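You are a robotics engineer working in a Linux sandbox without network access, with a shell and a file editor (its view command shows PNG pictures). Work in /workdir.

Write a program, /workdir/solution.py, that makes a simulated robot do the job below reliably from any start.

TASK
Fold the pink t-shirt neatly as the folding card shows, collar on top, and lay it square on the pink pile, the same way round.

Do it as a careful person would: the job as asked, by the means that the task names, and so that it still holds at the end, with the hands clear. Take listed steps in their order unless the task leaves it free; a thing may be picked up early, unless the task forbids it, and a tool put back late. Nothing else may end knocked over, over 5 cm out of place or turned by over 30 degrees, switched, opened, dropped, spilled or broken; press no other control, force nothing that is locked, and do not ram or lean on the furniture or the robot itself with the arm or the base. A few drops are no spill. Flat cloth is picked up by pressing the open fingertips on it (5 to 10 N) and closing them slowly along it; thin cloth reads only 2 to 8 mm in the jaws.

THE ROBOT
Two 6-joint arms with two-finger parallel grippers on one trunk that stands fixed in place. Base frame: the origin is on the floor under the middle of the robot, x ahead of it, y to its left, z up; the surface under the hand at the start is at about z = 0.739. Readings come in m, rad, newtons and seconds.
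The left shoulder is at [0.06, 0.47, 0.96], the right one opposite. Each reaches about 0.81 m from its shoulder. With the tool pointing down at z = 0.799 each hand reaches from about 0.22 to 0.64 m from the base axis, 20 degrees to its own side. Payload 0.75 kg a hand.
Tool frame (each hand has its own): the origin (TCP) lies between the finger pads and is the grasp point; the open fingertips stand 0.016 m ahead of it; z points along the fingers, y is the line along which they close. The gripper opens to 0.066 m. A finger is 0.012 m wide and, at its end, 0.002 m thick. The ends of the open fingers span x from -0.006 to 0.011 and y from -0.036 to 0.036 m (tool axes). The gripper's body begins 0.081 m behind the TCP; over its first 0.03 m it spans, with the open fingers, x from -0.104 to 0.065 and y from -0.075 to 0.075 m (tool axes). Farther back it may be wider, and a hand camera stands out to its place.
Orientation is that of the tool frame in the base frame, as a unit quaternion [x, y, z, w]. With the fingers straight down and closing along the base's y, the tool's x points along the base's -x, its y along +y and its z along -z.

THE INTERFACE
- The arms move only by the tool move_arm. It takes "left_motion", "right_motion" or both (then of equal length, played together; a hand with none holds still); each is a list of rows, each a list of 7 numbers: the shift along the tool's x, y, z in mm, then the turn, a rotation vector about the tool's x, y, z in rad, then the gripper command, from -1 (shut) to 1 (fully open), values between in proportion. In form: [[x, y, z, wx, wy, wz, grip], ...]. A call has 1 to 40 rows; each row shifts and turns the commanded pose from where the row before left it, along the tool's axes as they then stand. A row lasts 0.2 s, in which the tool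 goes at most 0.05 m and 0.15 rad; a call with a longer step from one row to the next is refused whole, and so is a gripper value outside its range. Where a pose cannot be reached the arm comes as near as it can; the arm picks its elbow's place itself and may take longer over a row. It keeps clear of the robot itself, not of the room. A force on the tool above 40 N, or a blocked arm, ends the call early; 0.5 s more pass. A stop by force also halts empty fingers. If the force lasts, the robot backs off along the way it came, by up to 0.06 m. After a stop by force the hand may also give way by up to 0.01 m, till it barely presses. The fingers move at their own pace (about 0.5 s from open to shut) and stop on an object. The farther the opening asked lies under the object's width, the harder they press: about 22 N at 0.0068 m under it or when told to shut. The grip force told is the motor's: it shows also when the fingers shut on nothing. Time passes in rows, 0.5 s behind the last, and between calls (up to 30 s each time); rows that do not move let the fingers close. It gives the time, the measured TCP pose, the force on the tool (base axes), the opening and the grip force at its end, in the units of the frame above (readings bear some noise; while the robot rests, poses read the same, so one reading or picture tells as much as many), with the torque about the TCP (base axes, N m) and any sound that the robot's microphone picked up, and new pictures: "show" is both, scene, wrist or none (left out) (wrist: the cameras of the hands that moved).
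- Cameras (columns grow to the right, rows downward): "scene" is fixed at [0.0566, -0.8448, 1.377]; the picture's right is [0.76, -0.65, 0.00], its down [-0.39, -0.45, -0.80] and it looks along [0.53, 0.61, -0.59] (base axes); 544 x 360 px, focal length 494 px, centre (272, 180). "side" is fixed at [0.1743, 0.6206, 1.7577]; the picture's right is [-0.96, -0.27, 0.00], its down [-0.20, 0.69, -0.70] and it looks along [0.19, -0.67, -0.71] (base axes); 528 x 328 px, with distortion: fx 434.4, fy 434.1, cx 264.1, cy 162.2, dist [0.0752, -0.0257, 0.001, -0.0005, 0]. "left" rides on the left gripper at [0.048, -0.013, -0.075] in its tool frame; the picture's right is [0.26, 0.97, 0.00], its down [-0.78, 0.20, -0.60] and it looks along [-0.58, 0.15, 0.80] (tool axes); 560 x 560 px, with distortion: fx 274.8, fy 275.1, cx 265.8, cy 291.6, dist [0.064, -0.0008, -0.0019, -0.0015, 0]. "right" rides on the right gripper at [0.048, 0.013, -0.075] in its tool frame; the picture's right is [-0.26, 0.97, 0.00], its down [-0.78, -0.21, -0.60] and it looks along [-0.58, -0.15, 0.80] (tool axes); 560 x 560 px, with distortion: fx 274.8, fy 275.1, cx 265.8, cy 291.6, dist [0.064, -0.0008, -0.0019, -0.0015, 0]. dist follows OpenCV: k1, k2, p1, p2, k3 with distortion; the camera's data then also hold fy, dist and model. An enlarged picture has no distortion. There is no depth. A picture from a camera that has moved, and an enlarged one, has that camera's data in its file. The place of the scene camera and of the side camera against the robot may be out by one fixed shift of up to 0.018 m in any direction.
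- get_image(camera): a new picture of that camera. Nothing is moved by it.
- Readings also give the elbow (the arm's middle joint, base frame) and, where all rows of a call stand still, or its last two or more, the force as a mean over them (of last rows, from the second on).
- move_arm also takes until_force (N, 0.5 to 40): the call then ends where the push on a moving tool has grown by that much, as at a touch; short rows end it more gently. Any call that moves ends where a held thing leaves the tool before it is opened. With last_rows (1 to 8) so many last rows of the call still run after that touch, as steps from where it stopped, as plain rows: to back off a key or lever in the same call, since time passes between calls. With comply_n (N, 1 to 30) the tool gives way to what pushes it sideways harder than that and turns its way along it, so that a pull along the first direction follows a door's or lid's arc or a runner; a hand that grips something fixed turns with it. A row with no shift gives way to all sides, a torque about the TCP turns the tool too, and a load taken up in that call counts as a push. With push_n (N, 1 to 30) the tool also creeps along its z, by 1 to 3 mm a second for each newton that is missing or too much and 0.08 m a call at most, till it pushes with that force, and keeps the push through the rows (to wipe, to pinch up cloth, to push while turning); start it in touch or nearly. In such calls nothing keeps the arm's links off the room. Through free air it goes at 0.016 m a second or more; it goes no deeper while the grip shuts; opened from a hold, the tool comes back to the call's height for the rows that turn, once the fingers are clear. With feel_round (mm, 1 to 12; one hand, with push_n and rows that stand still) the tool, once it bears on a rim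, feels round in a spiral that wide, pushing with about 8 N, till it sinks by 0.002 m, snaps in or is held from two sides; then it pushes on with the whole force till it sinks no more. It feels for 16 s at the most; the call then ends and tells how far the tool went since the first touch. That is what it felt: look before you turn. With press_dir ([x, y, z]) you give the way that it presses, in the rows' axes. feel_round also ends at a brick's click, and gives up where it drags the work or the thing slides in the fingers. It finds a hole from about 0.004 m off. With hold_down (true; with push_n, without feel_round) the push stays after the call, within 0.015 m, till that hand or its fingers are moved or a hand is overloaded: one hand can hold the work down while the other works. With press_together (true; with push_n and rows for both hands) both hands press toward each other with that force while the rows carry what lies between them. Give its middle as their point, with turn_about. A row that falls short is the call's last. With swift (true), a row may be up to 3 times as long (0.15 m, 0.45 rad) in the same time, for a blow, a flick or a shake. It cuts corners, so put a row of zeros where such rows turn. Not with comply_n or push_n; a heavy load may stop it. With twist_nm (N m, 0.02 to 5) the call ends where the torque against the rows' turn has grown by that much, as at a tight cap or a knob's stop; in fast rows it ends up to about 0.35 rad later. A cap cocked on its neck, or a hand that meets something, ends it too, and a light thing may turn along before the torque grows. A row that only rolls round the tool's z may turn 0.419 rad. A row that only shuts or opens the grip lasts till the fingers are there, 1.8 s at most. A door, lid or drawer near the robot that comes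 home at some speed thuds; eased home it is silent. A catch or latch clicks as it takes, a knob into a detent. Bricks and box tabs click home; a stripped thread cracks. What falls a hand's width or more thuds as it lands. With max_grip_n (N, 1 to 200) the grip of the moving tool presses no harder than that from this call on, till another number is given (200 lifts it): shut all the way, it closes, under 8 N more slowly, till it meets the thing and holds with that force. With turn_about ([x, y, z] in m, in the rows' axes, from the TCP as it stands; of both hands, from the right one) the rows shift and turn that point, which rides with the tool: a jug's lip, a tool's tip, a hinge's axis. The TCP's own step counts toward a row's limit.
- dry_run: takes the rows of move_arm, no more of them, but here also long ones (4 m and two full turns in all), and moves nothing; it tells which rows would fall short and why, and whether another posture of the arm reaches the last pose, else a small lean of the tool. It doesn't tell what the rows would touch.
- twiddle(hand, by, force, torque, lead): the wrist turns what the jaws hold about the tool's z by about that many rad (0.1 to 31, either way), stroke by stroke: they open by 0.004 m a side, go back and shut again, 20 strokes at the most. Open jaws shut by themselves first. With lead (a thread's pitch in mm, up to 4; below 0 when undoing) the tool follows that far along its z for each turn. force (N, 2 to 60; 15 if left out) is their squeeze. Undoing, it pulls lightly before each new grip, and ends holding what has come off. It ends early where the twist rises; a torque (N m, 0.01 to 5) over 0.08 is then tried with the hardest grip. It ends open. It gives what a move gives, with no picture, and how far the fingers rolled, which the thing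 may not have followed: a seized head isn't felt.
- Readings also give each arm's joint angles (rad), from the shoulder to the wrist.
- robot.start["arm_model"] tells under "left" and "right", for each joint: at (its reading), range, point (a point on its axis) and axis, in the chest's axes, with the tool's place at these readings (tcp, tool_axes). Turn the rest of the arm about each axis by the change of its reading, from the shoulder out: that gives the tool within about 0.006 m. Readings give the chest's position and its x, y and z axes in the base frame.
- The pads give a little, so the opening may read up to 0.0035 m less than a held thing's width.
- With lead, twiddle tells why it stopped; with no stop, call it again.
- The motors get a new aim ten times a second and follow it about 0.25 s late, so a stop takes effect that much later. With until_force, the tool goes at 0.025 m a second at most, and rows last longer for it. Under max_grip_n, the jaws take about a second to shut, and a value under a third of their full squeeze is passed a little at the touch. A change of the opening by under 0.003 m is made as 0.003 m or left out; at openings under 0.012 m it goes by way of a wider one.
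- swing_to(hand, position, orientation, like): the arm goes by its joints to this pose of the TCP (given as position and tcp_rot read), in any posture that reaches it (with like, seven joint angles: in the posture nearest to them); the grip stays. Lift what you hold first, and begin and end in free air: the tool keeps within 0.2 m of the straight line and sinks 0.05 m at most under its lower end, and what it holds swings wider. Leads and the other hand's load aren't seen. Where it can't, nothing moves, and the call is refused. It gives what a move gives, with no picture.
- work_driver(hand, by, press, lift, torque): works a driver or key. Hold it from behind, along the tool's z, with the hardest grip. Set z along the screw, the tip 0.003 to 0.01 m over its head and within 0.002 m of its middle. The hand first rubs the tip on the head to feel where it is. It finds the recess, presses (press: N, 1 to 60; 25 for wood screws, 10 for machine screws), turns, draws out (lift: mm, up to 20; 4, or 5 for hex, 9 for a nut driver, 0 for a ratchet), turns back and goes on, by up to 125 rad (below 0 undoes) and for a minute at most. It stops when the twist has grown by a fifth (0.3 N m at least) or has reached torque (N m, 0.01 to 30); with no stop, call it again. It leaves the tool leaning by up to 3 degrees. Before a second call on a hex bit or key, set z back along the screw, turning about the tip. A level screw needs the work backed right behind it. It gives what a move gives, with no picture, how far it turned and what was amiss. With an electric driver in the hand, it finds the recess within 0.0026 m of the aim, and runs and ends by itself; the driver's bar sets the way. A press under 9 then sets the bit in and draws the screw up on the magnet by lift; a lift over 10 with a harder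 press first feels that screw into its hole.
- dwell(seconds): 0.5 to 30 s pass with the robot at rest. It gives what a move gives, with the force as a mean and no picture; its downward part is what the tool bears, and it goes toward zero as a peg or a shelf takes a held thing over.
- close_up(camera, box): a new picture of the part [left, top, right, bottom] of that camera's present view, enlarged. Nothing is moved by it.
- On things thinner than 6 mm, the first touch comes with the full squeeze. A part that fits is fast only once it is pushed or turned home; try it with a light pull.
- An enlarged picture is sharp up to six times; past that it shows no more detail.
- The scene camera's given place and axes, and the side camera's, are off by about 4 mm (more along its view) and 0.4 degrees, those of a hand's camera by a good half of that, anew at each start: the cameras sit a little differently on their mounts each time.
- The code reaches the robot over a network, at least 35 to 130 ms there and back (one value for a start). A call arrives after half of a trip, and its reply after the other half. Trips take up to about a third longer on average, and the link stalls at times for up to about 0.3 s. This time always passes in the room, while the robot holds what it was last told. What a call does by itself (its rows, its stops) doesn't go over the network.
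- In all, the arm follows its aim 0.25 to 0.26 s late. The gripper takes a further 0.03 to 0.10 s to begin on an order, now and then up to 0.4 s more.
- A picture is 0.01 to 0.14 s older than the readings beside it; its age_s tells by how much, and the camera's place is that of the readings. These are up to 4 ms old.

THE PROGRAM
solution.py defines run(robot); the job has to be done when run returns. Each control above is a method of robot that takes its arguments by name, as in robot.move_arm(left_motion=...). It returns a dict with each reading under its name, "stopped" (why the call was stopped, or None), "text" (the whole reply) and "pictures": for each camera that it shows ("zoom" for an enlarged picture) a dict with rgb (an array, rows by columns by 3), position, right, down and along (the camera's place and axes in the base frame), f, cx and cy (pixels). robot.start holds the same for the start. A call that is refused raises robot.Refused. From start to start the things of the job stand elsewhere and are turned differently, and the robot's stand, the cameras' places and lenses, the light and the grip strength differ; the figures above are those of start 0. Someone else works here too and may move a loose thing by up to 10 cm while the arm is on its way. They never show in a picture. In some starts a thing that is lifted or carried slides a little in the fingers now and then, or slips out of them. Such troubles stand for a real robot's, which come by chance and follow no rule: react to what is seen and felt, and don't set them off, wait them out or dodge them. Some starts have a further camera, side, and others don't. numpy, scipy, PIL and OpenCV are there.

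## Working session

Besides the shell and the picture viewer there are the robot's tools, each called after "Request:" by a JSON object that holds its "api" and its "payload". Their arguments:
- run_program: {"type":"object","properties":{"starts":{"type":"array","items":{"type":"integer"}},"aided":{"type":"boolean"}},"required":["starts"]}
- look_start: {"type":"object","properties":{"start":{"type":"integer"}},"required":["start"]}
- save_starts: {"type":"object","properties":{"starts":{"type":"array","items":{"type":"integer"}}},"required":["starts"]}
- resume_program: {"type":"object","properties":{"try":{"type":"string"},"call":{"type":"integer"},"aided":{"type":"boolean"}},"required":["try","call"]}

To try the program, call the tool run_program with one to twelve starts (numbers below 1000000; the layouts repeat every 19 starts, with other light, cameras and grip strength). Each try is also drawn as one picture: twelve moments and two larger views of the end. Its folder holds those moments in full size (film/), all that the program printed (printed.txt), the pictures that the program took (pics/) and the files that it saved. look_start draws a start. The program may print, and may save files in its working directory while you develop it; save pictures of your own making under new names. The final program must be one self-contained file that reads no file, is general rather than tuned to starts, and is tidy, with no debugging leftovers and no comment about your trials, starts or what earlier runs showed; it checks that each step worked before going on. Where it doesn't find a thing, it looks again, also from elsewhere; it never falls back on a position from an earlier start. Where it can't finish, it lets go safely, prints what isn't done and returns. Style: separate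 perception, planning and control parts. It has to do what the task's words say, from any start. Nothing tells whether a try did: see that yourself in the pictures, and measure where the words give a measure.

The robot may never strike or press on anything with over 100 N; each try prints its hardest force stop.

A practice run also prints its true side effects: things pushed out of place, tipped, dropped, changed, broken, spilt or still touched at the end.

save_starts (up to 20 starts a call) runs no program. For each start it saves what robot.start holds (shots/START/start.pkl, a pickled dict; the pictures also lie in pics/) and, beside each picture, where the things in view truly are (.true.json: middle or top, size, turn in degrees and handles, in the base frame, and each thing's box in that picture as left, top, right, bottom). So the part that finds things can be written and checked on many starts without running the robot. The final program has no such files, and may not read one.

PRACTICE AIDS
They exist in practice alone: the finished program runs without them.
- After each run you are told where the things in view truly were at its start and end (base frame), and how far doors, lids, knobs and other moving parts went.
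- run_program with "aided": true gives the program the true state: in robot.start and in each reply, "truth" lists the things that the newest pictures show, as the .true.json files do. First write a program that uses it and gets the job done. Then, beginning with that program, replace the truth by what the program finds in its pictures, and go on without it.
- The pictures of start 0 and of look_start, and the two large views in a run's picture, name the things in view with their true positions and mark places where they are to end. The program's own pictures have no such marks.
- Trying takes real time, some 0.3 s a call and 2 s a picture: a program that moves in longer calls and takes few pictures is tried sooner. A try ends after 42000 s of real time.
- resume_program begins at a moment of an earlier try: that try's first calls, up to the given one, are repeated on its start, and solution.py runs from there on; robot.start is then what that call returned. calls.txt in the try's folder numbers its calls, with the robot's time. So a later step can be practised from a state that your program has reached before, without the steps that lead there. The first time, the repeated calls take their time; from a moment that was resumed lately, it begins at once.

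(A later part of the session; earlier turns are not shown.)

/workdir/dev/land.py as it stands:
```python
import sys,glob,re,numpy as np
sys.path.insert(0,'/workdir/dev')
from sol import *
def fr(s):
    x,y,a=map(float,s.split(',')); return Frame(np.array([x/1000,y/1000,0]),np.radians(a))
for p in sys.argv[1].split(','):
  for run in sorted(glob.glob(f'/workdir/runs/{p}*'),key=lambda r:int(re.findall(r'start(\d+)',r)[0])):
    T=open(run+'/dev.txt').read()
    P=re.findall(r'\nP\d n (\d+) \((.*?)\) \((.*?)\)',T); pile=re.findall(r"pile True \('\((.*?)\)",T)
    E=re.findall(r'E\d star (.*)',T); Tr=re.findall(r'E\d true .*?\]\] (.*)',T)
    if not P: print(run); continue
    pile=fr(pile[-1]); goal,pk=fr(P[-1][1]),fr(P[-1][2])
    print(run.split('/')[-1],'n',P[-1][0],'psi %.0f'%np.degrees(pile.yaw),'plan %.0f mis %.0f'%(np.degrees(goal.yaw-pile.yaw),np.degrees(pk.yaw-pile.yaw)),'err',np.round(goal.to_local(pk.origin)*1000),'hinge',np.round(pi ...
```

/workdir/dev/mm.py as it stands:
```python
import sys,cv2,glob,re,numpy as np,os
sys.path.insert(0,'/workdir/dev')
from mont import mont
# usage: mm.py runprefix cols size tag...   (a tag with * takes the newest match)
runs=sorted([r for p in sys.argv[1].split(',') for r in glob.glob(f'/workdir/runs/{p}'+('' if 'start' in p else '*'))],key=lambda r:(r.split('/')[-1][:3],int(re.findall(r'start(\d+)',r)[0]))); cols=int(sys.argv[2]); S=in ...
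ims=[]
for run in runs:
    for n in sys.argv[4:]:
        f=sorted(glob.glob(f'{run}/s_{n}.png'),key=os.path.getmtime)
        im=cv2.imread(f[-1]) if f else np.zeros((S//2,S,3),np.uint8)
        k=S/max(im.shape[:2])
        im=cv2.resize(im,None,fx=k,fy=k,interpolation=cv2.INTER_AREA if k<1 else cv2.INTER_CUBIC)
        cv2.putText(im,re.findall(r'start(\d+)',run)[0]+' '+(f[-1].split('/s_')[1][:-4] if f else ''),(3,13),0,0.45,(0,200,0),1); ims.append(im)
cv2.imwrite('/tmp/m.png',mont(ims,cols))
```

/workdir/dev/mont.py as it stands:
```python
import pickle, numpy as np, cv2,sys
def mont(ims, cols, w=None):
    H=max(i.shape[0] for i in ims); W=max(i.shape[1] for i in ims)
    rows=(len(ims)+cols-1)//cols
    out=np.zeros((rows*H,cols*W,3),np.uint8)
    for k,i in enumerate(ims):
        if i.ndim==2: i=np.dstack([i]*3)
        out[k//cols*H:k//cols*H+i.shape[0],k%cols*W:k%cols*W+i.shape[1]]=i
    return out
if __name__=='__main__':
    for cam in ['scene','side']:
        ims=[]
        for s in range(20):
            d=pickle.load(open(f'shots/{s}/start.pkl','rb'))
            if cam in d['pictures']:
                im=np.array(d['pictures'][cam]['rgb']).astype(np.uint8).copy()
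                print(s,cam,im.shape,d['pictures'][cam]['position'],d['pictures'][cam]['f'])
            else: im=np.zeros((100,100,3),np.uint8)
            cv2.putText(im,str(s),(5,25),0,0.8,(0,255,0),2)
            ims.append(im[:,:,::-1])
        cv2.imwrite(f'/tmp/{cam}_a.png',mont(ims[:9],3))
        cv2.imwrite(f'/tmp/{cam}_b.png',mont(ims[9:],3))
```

Request:
{"api": "run_program", "payload": {"starts": [1000,1002,1003,1005,1007,1008,1009,1012,1015,1016,1017,1018]}}

```text
start 1000: the program ran to its end; ended at 205 s after 137 calls; force stops 0; side effects: none; picture: runs/025_start1000/film.png
truly, at the start (base frame, m): pink t-shirt middle [0.465, 0.091, 0.746], its own corners (two of the hem, then the upper outer ends) [[0.286, -0.089, 0.745], [0.239, 0.208, 0.746], [0.529, 0.334, 0.746], [0.601, -0.121, 0.746]], the middle of its top edge [0.643, 0.119, 0.745], 100% lying open; folded pink t-shirt middle [0.405, -0.286, 0.774], turned -89.0 degrees; folded pink t-shirt middle [0.41, -0.281, 0.753], turned -92.0 degrees
truly, at the end (base frame, m): pink t-shirt middle [0.391, -0.287, 0.797], its own corners (two of the hem, then the upper outer ends) [[0.499, -0.239, 0.793], [0.487, -0.327, 0.795], [0.415, -0.235, 0.794], [0.391, -0.348, 0.8]], the middle of its top edge [0.486, -0.281, 0.798], 27% lying open; folded pink t-shirt middle [0.405, -0.286, 0.774], turned -89.0 degrees; folded pink t-shirt middle [0.41, -0.281, 0.753], turned -92.0 degrees
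Done: the shirt is folded and lies square on the pile.

start 1002: the program ran to its end; ended at 211 s after 150 calls; force stops 0; side effects: none; picture: runs/025_start1002/film.png
truly, at the start (base frame, m): pink t-shirt middle [0.431, -0.045, 0.745], its own corners (two of the hem, then the upper outer ends) [[0.232, -0.204, 0.745], [0.22, 0.097, 0.746], [0.522, 0.189, 0.746], [0.541, -0.271, 0.746]], the middle of its top edge [0.611, -0.038, 0.745], 100% lying open
truly, at the end (base frame, m): pink t-shirt middle [0.382, -0.44, 0.797], its own corners (two of the hem, then the upper outer ends) [[0.462, -0.372, 0.797], [0.482, -0.449, 0.794], [0.394, -0.386, 0.794], [0.404, -0.485, 0.802]], the middle of its top edge [0.476, -0.409, 0.797], 28% lying open; folded pink t-shirt middle [0.388, -0.437, 0.774], turned -74.0 degrees; folded pink t-shirt middle [0.391, -0.427, 0.753], turned -76.0 degrees
Done: the shirt is folded and lies square on the pile.

start 1003: the program ran to its end; ended at 221 s after 148 calls; force stops 0; side effects: none; picture: runs/025_start1003/film.png
truly, at the start (base frame, m): pink t-shirt middle [0.415, -0.084, 0.752], its own corners (two of the hem, then the upper outer ends) [[0.203, -0.225, 0.752], [0.217, 0.076, 0.752], [0.527, 0.141, 0.753], [0.505, -0.319, 0.753]], the middle of its top edge [0.595, -0.092, 0.752], 100% lying open; folded pink t-shirt middle [0.409, -0.549, 0.78], turned -123.0 degrees; folded pink t-shirt middle [0.41, -0.544, 0.76], turned -125.0 degrees
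truly, at the end (base frame, m): pink t-shirt middle [0.399, -0.545, 0.804], its own corners (two of the hem, then the upper outer ends) [[0.506, -0.561, 0.802], [0.446, -0.619, 0.792], [0.447, -0.517, 0.8], [0.382, -0.575, 0.808]], the middle of its top edge [0.481, -0.594, 0.799], 27% lying open; folded pink t-shirt middle [0.409, -0.549, 0.78], turned -123.0 degrees
Done: the shirt is folded and lies square on the pile.

start 1005: the program ran to its end; ended at 208 s after 142 calls; force stops 0; side effects: none; picture: runs/025_start1005/film.png
truly, at the start (base frame, m): pink t-shirt middle [0.459, -0.018, 0.743], its own corners (two of the hem, then the upper outer ends) [[0.25, -0.163, 0.743], [0.258, 0.138, 0.744], [0.566, 0.209, 0.744], [0.554, -0.251, 0.744]], the middle of its top edge [0.639, -0.023, 0.743], 100% lying open; folded pink t-shirt middle [0.363, -0.337, 0.772], turned -109.0 degrees; folded pink t-shirt middle [0.367, -0.335, 0.751], turned -112.0 degrees
truly, at the end (base frame, m): pink t-shirt middle [0.348, -0.338, 0.795], its own corners (two of the hem, then the upper outer ends) [[0.458, -0.327, 0.788], [0.403, -0.406, 0.783], [0.386, -0.308, 0.79], [0.351, -0.388, 0.8]], the middle of its top edge [0.44, -0.363, 0.789], 28% lying open; folded pink t-shirt middle [0.363, -0.338, 0.772], turned -109.0 degrees; folded pink t-shirt middle [0.367, -0.335, 0.751], turned -112.0 degrees
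Done: the shirt is folded and lies square on the pile.

start 1007: the program ran to its end; ended at 141 s after 106 calls; force stops 1, the hardest at 40 N; side effects: none; picture: runs/025_start1007/film.png
truly, at the start (base frame, m): pink t-shirt middle [0.481, 0.065, 0.744], its own corners (two of the hem, then the upper outer ends) [[0.246, -0.031, 0.743], [0.32, 0.261, 0.744], [0.636, 0.263, 0.745], [0.523, -0.183, 0.745]], the middle of its top edge [0.656, 0.02, 0.743], 100% lying open
truly, at the end (base frame, m): pink t-shirt middle [0.481, 0.001, 0.748], its own corners (two of the hem, then the upper outer ends) [[0.28, -0.011, 0.753], [0.298, 0.034, 0.756], [0.592, -0.012, 0.774], [0.577, 0.033, 0.754]], the middle of its top edge [0.654, -0.026, 0.743], 56% lying open; folded pink t-shirt middle [0.414, -0.42, 0.772], turned -107.0 degrees; folded pink t-shirt middle [0.418, -0.417, 0.752], turned -109.0 degrees
Not done: fold the second side in; fold the hem up; lay the shirt on the pile, collar on top; have it neat and square with the pile. Reason: the arm was stopped (stopped in row 2 (left hand): the force on the tool passed its limit at 40 N (the readings are from after the stop); the commanded pose is now the measured one).

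start 1008: the program ran to its end; ended at 221 s after 147 calls; force stops 0; side effects: none; picture: runs/025_start1008/film.png
truly, at the start (base frame, m): pink t-shirt middle [0.425, 0.074, 0.739], its own corners (two of the hem, then the upper outer ends) [[0.234, -0.094, 0.738], [0.208, 0.206, 0.739], [0.506, 0.312, 0.739], [0.546, -0.147, 0.739]], the middle of its top edge [0.605, 0.09, 0.738], 100% lying open; folded pink t-shirt middle [0.5, -0.379, 0.767], turned -109.0 degrees; folded pink t-shirt middle [0.502, -0.377, 0.746], turned -112.0 degrees
truly, at the end (base frame, m): pink t-shirt middle [0.479, -0.37, 0.788], its own corners (two of the hem, then the upper outer ends) [[0.592, -0.353, 0.783], [0.557, -0.44, 0.786], [0.515, -0.335, 0.785], [0.472, -0.416, 0.79]], the middle of its top edge [0.573, -0.393, 0.787], 28% lying open; folded pink t-shirt middle [0.5, -0.391, 0.767], turned -107.0 degrees; folded pink t-shirt middle [0.502, -0.378, 0.746], turned -111.0 degrees
Done: the shirt is folded and lies square on the pile.

start 1009: the program ran to its end; ended at 207 s after 146 calls; force stops 0; side effects: none; picture: runs/025_start1009/film.png
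truly, at the start (base frame, m): pink t-shirt middle [0.454, -0.11, 0.744], its own corners (two of the hem, then the upper outer ends) [[0.257, -0.27, 0.743], [0.242, 0.03, 0.744], [0.544, 0.125, 0.744], [0.567, -0.335, 0.745]], the middle of its top edge [0.634, -0.101, 0.743], 100% lying open; folded pink t-shirt middle [0.327, -0.517, 0.772], turned -87.0 degrees; folded pink t-shirt middle [0.332, -0.508, 0.751], turned -89.0 degrees
truly, at the end (base frame, m): pink t-shirt middle [0.317, -0.515, 0.795], its own corners (two of the hem, then the upper outer ends) [[0.41, -0.464, 0.789], [0.408, -0.549, 0.789], [0.337, -0.464, 0.792], [0.341, -0.535, 0.791]], the middle of its top edge [0.414, -0.504, 0.788], 28% lying open; folded pink t-shirt middle [0.327, -0.517, 0.772], turned -87.0 degrees; folded pink t-shirt middle [0.332, -0.508, 0.751], turned -89.0 degrees
Done: the shirt is folded and lies square on the pile.

start 1012: the program ran to its end; ended at 218 s after 150 calls; force stops 0; side effects: none; picture: runs/025_start1012/film.png
truly, at the start (base frame, m): pink t-shirt middle [0.413, 0.034, 0.751], its own corners (two of the hem, then the upper outer ends) [[0.199, -0.103, 0.751], [0.219, 0.197, 0.751], [0.529, 0.257, 0.752], [0.499, -0.203, 0.752]], the middle of its top edge [0.593, 0.022, 0.751], 100% lying open; folded pink t-shirt middle [0.406, -0.392, 0.779], turned -115.0 degrees; folded pink t-shirt middle [0.408, -0.391, 0.759], turned -118.0 degrees
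truly, at the end (base frame, m): pink t-shirt middle [0.394, -0.391, 0.803], its own corners (two of the hem, then the upper outer ends) [[0.511, -0.403, 0.803], [0.458, -0.474, 0.803], [0.44, -0.359, 0.803], [0.372, -0.445, 0.806]], the middle of its top edge [0.48, -0.435, 0.804], 27% lying open; folded pink t-shirt middle [0.406, -0.392, 0.779], turned -115.0 degrees; folded pink t-shirt middle [0.408, -0.391, 0.759], turned -118.0 degrees; folding card middle [0.724, -0.333, 0.882], turned -100.0 degrees
Done: the shirt is folded and lies square on the pile.

start 1015: the program ran to its end; ended at 180 s after 125 calls; force stops 0; side effects: none; picture: runs/025_start1015/film.png
truly, at the start (base frame, m): pink t-shirt middle [0.471, 0.095, 0.743], its own corners (two of the hem, then the upper outer ends) [[0.258, -0.044, 0.742], [0.275, 0.257, 0.743], [0.585, 0.319, 0.743], [0.559, -0.141, 0.744]], the middle of its top edge [0.651, 0.084, 0.742], 100% lying open; folded pink t-shirt middle [0.409, -0.335, 0.771], turned -98.0 degrees; folded pink t-shirt middle [0.414, -0.331, 0.75], turned -101.0 degrees
truly, at the end (base frame, m): pink t-shirt middle [0.4, -0.332, 0.794], its own corners (two of the hem, then the upper outer ends) [[0.505, -0.305, 0.79], [0.477, -0.396, 0.788], [0.44, -0.297, 0.794], [0.415, -0.358, 0.793]], the middle of its top edge [0.499, -0.342, 0.786], 29% lying open; folded pink t-shirt middle [0.409, -0.335, 0.771], turned -99.0 degrees; folded pink t-shirt middle [0.413, -0.331, 0.75], turned -101.0 degrees
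Done: the shirt is folded and lies square on the pile.

start 1016: the program ran to its end; ended at 199 s after 137 calls; force stops 0; side effects: none; picture: runs/025_start1016/film.png
truly, at the start (base frame, m): pink t-shirt middle [0.426, -0.003, 0.752], its own corners (two of the hem, then the upper outer ends) [[0.238, -0.174, 0.751], [0.206, 0.125, 0.752], [0.502, 0.237, 0.753], [0.551, -0.221, 0.753]], the middle of its top edge [0.605, 0.016, 0.751], 100% lying open; folded pink t-shirt middle [0.409, -0.4, 0.78], turned -87.0 degrees; folded pink t-shirt middle [0.414, -0.395, 0.76], turned -89.0 degrees; folding card middle [0.701, -0.404, 0.882], turned -87.0 degrees
truly, at the end (base frame, m): pink t-shirt middle [0.407, -0.397, 0.803], its own corners (two of the hem, then the upper outer ends) [[0.506, -0.348, 0.795], [0.493, -0.43, 0.797], [0.433, -0.344, 0.8], [0.422, -0.419, 0.801]], the middle of its top edge [0.505, -0.389, 0.794], 27% lying open; folded pink t-shirt middle [0.409, -0.4, 0.78], turned -87.0 degrees; folded pink t-shirt middle [0.414, -0.395, 0.76], turned -89.0 degrees
Done: the shirt is folded and lies square on the pile.

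start 1017: the program ran to its end; ended at 226 s after 154 calls; force stops 0; side effects: none; picture: runs/025_start1017/film.png
truly, at the start (base frame, m): pink t-shirt middle [0.406, 0.042, 0.75], its own corners (two of the hem, then the upper outer ends) [[0.203, -0.111, 0.749], [0.199, 0.19, 0.75], [0.504, 0.274, 0.75], [0.511, -0.186, 0.75]], the middle of its top edge [0.586, 0.045, 0.749], 100% lying open; folded pink t-shirt middle [0.379, -0.407, 0.778], turned -87.0 degrees; folded pink t-shirt middle [0.385, -0.401, 0.757], turned -90.0 degrees
truly, at the end (base frame, m): pink t-shirt middle [0.367, -0.41, 0.801], its own corners (two of the hem, then the upper outer ends) [[0.464, -0.365, 0.798], [0.459, -0.439, 0.796], [0.4, -0.369, 0.798], [0.391, -0.45, 0.809]], the middle of its top edge [0.459, -0.402, 0.799], 27% lying open; folded pink t-shirt middle [0.379, -0.407, 0.778], turned -87.0 degrees; folded pink t-shirt middle [0.385, -0.401, 0.757], turned -90.0 degrees
Done: the shirt is folded and lies square on the pile.

start 1018: the program ran to its end; ended at 192 s after 141 calls; force stops 0; side effects: none; picture: runs/025_start1018/film.png
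truly, at the start (base frame, m): pink t-shirt middle [0.418, 0.121, 0.743], its own corners (two of the hem, then the upper outer ends) [[0.237, -0.058, 0.743], [0.194, 0.24, 0.743], [0.485, 0.363, 0.744], [0.551, -0.093, 0.744]], the middle of its top edge [0.597, 0.146, 0.742], 100% lying open; folded pink t-shirt middle [0.374, -0.339, 0.771], turned -59.0 degrees; folded pink t-shirt middle [0.374, -0.332, 0.751], turned -61.0 degrees
truly, at the end (base frame, m): pink t-shirt middle [0.363, -0.352, 0.794], its own corners (two of the hem, then the upper outer ends) [[0.434, -0.264, 0.797], [0.465, -0.348, 0.789], [0.368, -0.299, 0.793], [0.396, -0.385, 0.802]], the middle of its top edge [0.443, -0.3, 0.795], 28% lying open; folded pink t-shirt middle [0.374, -0.339, 0.771], turned -59.0 degrees; folded pink t-shirt middle [0.374, -0.332, 0.751], turned -61.0 degrees; folding card middle [0.649, -0.39, 0.873], turned -86.0 degrees
Done: the shirt is folded and lies square on the pile.
```

```bash
cd /workdir; python3 dev/land.py 025; sed -n '/== L/,$p' runs/025_start1007/dev.txt | cut -c1-230; grep calib runs/025_start1007/dev.txt; python3 dev/mm.py 025 6 300 'P?' E1 El
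```

```text
025_start1000 n 119 psi 0 plan -0 mis -0 err [ 3. -2.] hinge [  3. 109.] | [-10.   8.] 3.0 [11. 12.] 
025_start1002 n 129 psi 16 plan -0 mis 1 err [2. 3.] hinge [  3. 114.] | [1. 3.] 3.0 [11. 24.] 
025_start1003 n 129 psi -33 plan -0 mis 0 err [-5.  5.] hinge [ -4. 115.] | [-4.  3.] 2.8 [10. 18.] 
025_start1005 n 121 psi -20 plan -0 mis 0 err [-4. -4.] hinge [ -2. 108.] | [-6.  7.] 4.1 [17. 18.] 
/workdir/runs/025_start1007
025_start1008 n 127 psi -19 plan 8 mis 7 err [-8. -1.] hinge [-26. 117.] | [-18.  10.] 4.7 [10. 11.] 
025_start1009 n 126 psi 3 plan -1 mis 0 err [1. 6.] hinge [  6. 118.] | [-1.  5.] 3.3 [14. 22.] 
025_start1012 n 130 psi -26 plan 4 mis 4 err [-6.  2.] hinge [-17. 118.] | [-6.  3.] -0.3 [11. 16.] 
025_start1015 n 107 psi -9 plan -0 mis -0 err [-3.  4.] hinge [ -1. 115.] | [2. 7.] 2.1 [15. 26.] 
025_start1016 n 119 psi 3 plan -0 mis 2 err [1. 4.] hinge [  5. 115.] | [7. 7.] 1.3 [17. 30.] 
025_start1017 n 135 psi 3 plan -0 mis -1 err [3. 2.] hinge [  3. 112.] | [-9.  2.] 1.4 [ 7. 14.] 
025_start1018 n 118 psi 30 plan -14 mis -15 err [ 6. -4.] hinge [ 33. 120.] | [-12.   2.] 2.3 [19. 10.] 
== L
slide (272,-13,2.4) (285,-96,0.0)
[44] move 3s t=56.4 | l [324 -70 798] e[-0.9  0.4 -2.5] F[-5 13  0] o0.0 | r [584 -58 796] e[-1.1  1.8 -4.6] F[1 2 2] o0.0 
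[45] move 9s t=57.8 | l [326 -74 750] e[ 0.9 -3.7  4.6] F[-2  6  6] o0.0 | r [584 -58 747] e[-0.8  1.9  2.2] F[-10  -7   8] o0.0 
[46] move 32s t=59.6 | l [ 338 -157  753] e[ 3.1 -0.9  8. ] F[-3  5  6] o0.0 | r [ 591 -146  746] e[-3.7 10.6  1.5] F[8 5 3] o0.0 
[47] move 16s t=61.0 | l [ 337 -155  794] e[  1.9   1.2 -11.2] F[ 4 -8 -4] o0.0 | r [ 591 -155  793] e[ -3.9   1.7 -12.2] F[10  6 -2] o0.0 
[48] move 2s t=65.0 | l [ 459  143 1004] e[-1.1  3.1 -6.6] F[-1  1 -4] o66.0 | r [ 458 -178 1004] e[-1.5  1.8 -7.2] F[8 5 2] o65.8 
[49] get_ 1s t=None left
[50] get_ 0s t=None right
L1 n 50 (285,-96,0.0) (296,-40,-9.0) 0.89 [-0.  4.] None -86:146 -82:147 -82:147 -83:231 -82:119 u3:381 u3:379 u2:378
slide (296,-40,-9.0) (291,-90,-3.3)
[51] move 2s t=69.5 | l [ 334 -104  795] e[-1.1  3.  -6. ] F[ 3 -6  1] o0.0 | r [ 588 -146  791] e[-4.8  1.4 -9.7] F[-9 -5  2] o0.0 
[52] move 9s t=71.1 | l [ 335 -108  750] e[-0.6 -1.   5.2] F[-8 15  8] o0.0 | r [ 591 -145  746] e[-1.2  2.9  1.1] F[-4 -3  8] o0.0 
[53] move 23s t=72.3 | l [ 344 -152  751] e[6.8 0.6 5.6] F[ 3 -2  6] o0.0 | r [ 591 -154  746] e[-6.  13.1  0.9] F[-9 -4  8] o0.0 
[54] move 18s t=73.5 | l [ 338 -148  790] e[  0.7   4.5 -14.9] F[ 0  0 -4] o0.0 | r [ 594 -165  792] e[ -3.1   2.9 -12.7] F[ 8  5 -3] o0.0 
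[55] move 3s t=77.6 | l [ 460  142 1003] e[-0.4  1.7 -7.9] F[ 2 -2 -2] o65.8 | r [ 458 -178 1006] e[-2.2  2.1 -5.1] F[8 5 2] o66.0 
[56] get_ 1s t=None left
[57] get_ 1s t=None right
L2 n 57 (291,-90,-3.3) (294,-89,-1.7) 0.78 [ 2. 13.] None -87:151 -270:148 -270:147 -85:230 -86:111 u4:373 u5:374 u3:374
[58] move 3s t=82.9 | l [585 128 784] e[-1.8 -0.1 -2.6] F[-14   8   1] o65.8 | r [325  55 784] e[ 2.  -0.3 -3. ] F[ -6 -14   2] o66.0 
[59] get_ 1s t=None left
[60] get_ 0s t=None right
[61] move 1s t=84.8 | l [588 126 763] e[-1.9  0.1 -2.7] F[ 3 -2  2] o25.3 | r [321  57 763] e[-1.5  1.8 -2.8] F[ -7 -15   1] o28.9 
[62] move 8s t=86.0 | l [588 127 746] e[-1.1  0.7  4.2] F[-15  11  12] o26.2 | r [321  55 742] e[-1.4  0.4 -0. ] F[2 5 7] o28.7 
[63] move 31s t=88.2 | l [603 113 769] e[ 8.8 -4.2 27.7] F[-31  24  10] o0.0 | r [321  48 742] e[-1.5  4.2  1.4] F[ 6 14  2] o1.9 
[64] move 11s t=89.0 | l [595 117 765] e[ 1.3 -0.2 -6.4] F[ 8 -4 -2] o0.0 
[65] move 19s t=90.3 | l [586 124 775] e[ -3.6  -1.9 -12.2] F[ 14 -11  -3] o65.8 
[66] get_ 2s t=None left
[67] move 15s t=91.5 | l [585 126 763] e[-1.  -2.6 -2.9] F[ 3 -2  3] o25.5 
[68] move 18s t=92.7 | l [587 125 751] e[ 0.9 -3.3  8.7] F[-13   9   6] o25.5 
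[69] move 12s t=93.5 | l [588 125 751] e[ 1.3 -3.4 10.2] F[-19  13   7] o25.5 
[70] move 33s t=95.5 | l [600 116 765] e[ 9.2 -4.2 25.5] F[-25  18   9] o0.0 
[71] move 12s t=96.3 | l [591 121 762] e[ 0.8  1.1 -7.5] F[ 15 -10  -4] o0.0 
[72] move 19s t=97.7 | l [581 129 774] e[ -5.3   0.3 -12.7] F[ 15 -11  -3] o65.8 
[73] get_ 2s t=None left
[74] move 15s t=98.8 | l [585 126 766] e[-0.6 -2.3  0. ] F[-4  3  2] o25.0 
[75] move 15s t=100.0 | l [587 124 753] e[ 1.1 -4.  10.6] F[-17  13   6] o25.0 
[76] move 10s t=100.8 | l [589 123 753] e[ 2.8 -5.3 12.4] F[-13   9   5] o25.0 
[77] move 10s t=101.6 | l [589 123 753] e[ 3.2 -5.4 15.1] F[-26  17   7] o25.0 
[78] move 25s t=103.7 | l [597 116 759] e[ 7.  -3.9 22.1] F[-28  21   8] o0.0 
[79] move 13s t=104.7 | l [589 122 759] e[-0.9  1.9 -8.2] F[14 -9 -4] o0.0 
TROUBLE take the fingers do not catch the cloth
PUTBACK
[80] move 14s t=105.7 | l [590 120 809] e[-0.3  0.6 -7.7] F[ 14 -10  -3] o0.0 
[81] move 34s t=107.9 | l [ 331  201 1009] e[ 1.3  1.2 -2.3] F[ 5 -6  2] o0.0 
[82] move 13s t=108.7 | r [326  54 752] e[ 2.6 -1.8 -2.3] F[ -6 -13   2] o1.9 
[83] clos 2s t=None scene
release (294,-89,-1.7) None
[84] move 13s t=109.8 | r [328  63 757] e[ 4.6 -0.2  0.2] F[ -6 -15   1] o21.8 
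[85] move 15s t=111.9 | r [327  88 812] e[ 2.9  0.5 -5.2] F[ 8 16 -2] o21.8 
[86] move 2s t=115.6 | l [ 457  144 1009] e[-2.6  2.8 -2.5] F[-8  6 -3] o65.5 | r [ 459 -180 1005] e[-0.9 -1.  -6.2] F[-1 -1 -3] o65.6 
[87] get_ 1s t=None left
[88] get_ 1s t=None right
Lx1 n 88 (294,-89,-1.7) (284,-75,-3.9) 0.81 [-1. 10.] None -84:141 -270:145 -270:145 -82:230 -82:119 u2:380 u5:380 u7:380
[89] move 3s t=120.8 | l [582 129 784] e[-1.9 -0.7 -2.7] F[-13   9   1] o65.5 | r [321  68 783] e[ 2.1 -0.2 -3.5] F[ -4 -14   1] o65.6 
[90] get_ 1s t=None left
[91] get_ 1s t=None right
[92] move 1s t=122.1 | l [586 127 768] e[ 0.8 -1.3  1.8] F[-3  3  2] o25.5 | r [322  59 761] e[ 0.5 -0.8 -4.9] F[-2 -2  2] o28.9 
[93] move 9s t=123.3 | l [585 127 747] e[ 0.6 -1.4  5.4] F[-14   9   4] o25.5 | r [321  62 742] e[-0.2  2.2  0.7] F[ -7 -14   4] o29.1 
[94] move 12s t=124.2 | l [586 126 748] e[ 1.5 -2.5  8.5] F[-13   9   6] o25.5 | r [322  64 742] e[0.6 4.3 3.5] F[0 0 5] o29.2 
[95] move 10s t=125.0 | l [587 126 748] e[ 1.9 -2.8 10.5] F[-14  10   6] o25.5 | r [322  64 742] e[0.7 4.4 5.4] F[ 0 -1  6] o29.2 
[96] move 10s t=125.8 | l [587 125 748] e[ 2.7 -3.  13.2] F[-24  17   8] o25.5 | r [322  65 742] e[0.8 4.7 6.9] F[-4 -6  7] o29.2 
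[97] move 24s t=128.0 | l [595 119 752] e[ 5.6 -1.  17.4] F[-10   7   9] o1.5 | r [321  56 743] e[0.5 7.4 8.1] F[ 5 12  6] o3.7 
took {'left': ([1.0, -2.0], 0.0015), 'right': ([3.0, -8.0], 0.0037)}
[98] move 18s t=129.6 | l [583  69 810] e[ -3.7   2.3 -15.4] F[ 1 -1 -3] o1.5 | r [317  25 773] e[-2.3 -0.7 -9.1] F[ 4 12 -3] o3.6 
[99] move 18s t=131.4 | l [573 196 814] e[ -1.9  -0.5 -11.4] F[16 -8 -2] o1.5 | r [312 136 779] e[ 2.8 -1.9 -3. ] F[ -4 -12   1] o3.4 
[100] move 13s t=132.7 | l [578 105 839] e[-1.7 -1.3 -4.2] F[-8  5 -2] o1.5 | r [310  97 781] e[-2.2  0.1 -9. ] F[ 1  1 -3] o3.4 
[101] get_ 1s t=None left
[102] move 27s t=135.1 | l [584 -16 782] e[ 4.5 -3.3 20.4] F[-10  10   8] o1.4 | r [310  51 754] e[-2.2 -0.8 -7.1] F[ 3  7 -3] o3.2 
[103] clos 2s t=None scene
release (287,12,0.0) None
[104] move 13s t=136.3 | l [587 -21 799] e[ 7.5 -3.6 30.5] F[ 6 -5  1] o18.0 | r [308  47 759] e[ -3.8   0.6 -10.1] F[-4 -4  3] o18.2  STOP stopped in row 2 (left hand): the force on the tool passed its limit at 40 N (the readings
TROUBLE release the arm was stopped (stopped in row 2 (left hand): the force on the tool passed its limit at 40 N (the readings are from after the stop); the commanded pose is now the measured one)
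TROUBLE fold_side the arm was stopped (stopped in row 2 (left hand): the force on the tool passed its limit at 40 N (the readings are from after the stop); the commanded pose is now the measured one)
[105] move 8s t=138.4 | l [584 -18 926] e[ -2.5   3.4 -15.3] F[ 13 -12  -1] o18.0 | r [307  47 933] e[-1.3 -0.8 -7.7] F[ 0  0 -4] o18.2 
[106] move 1s t=140.9 | l [ 330  202 1009] e[ 0.1  2.  -2. ] F[ 5 -5  2] o66.0 | r [ 327 -201 1008] e[-2.9 -0.5 -3. ] F[5 5 2] o66.0 
calib (275,118,-14.1) 0.74101436595192 None
```

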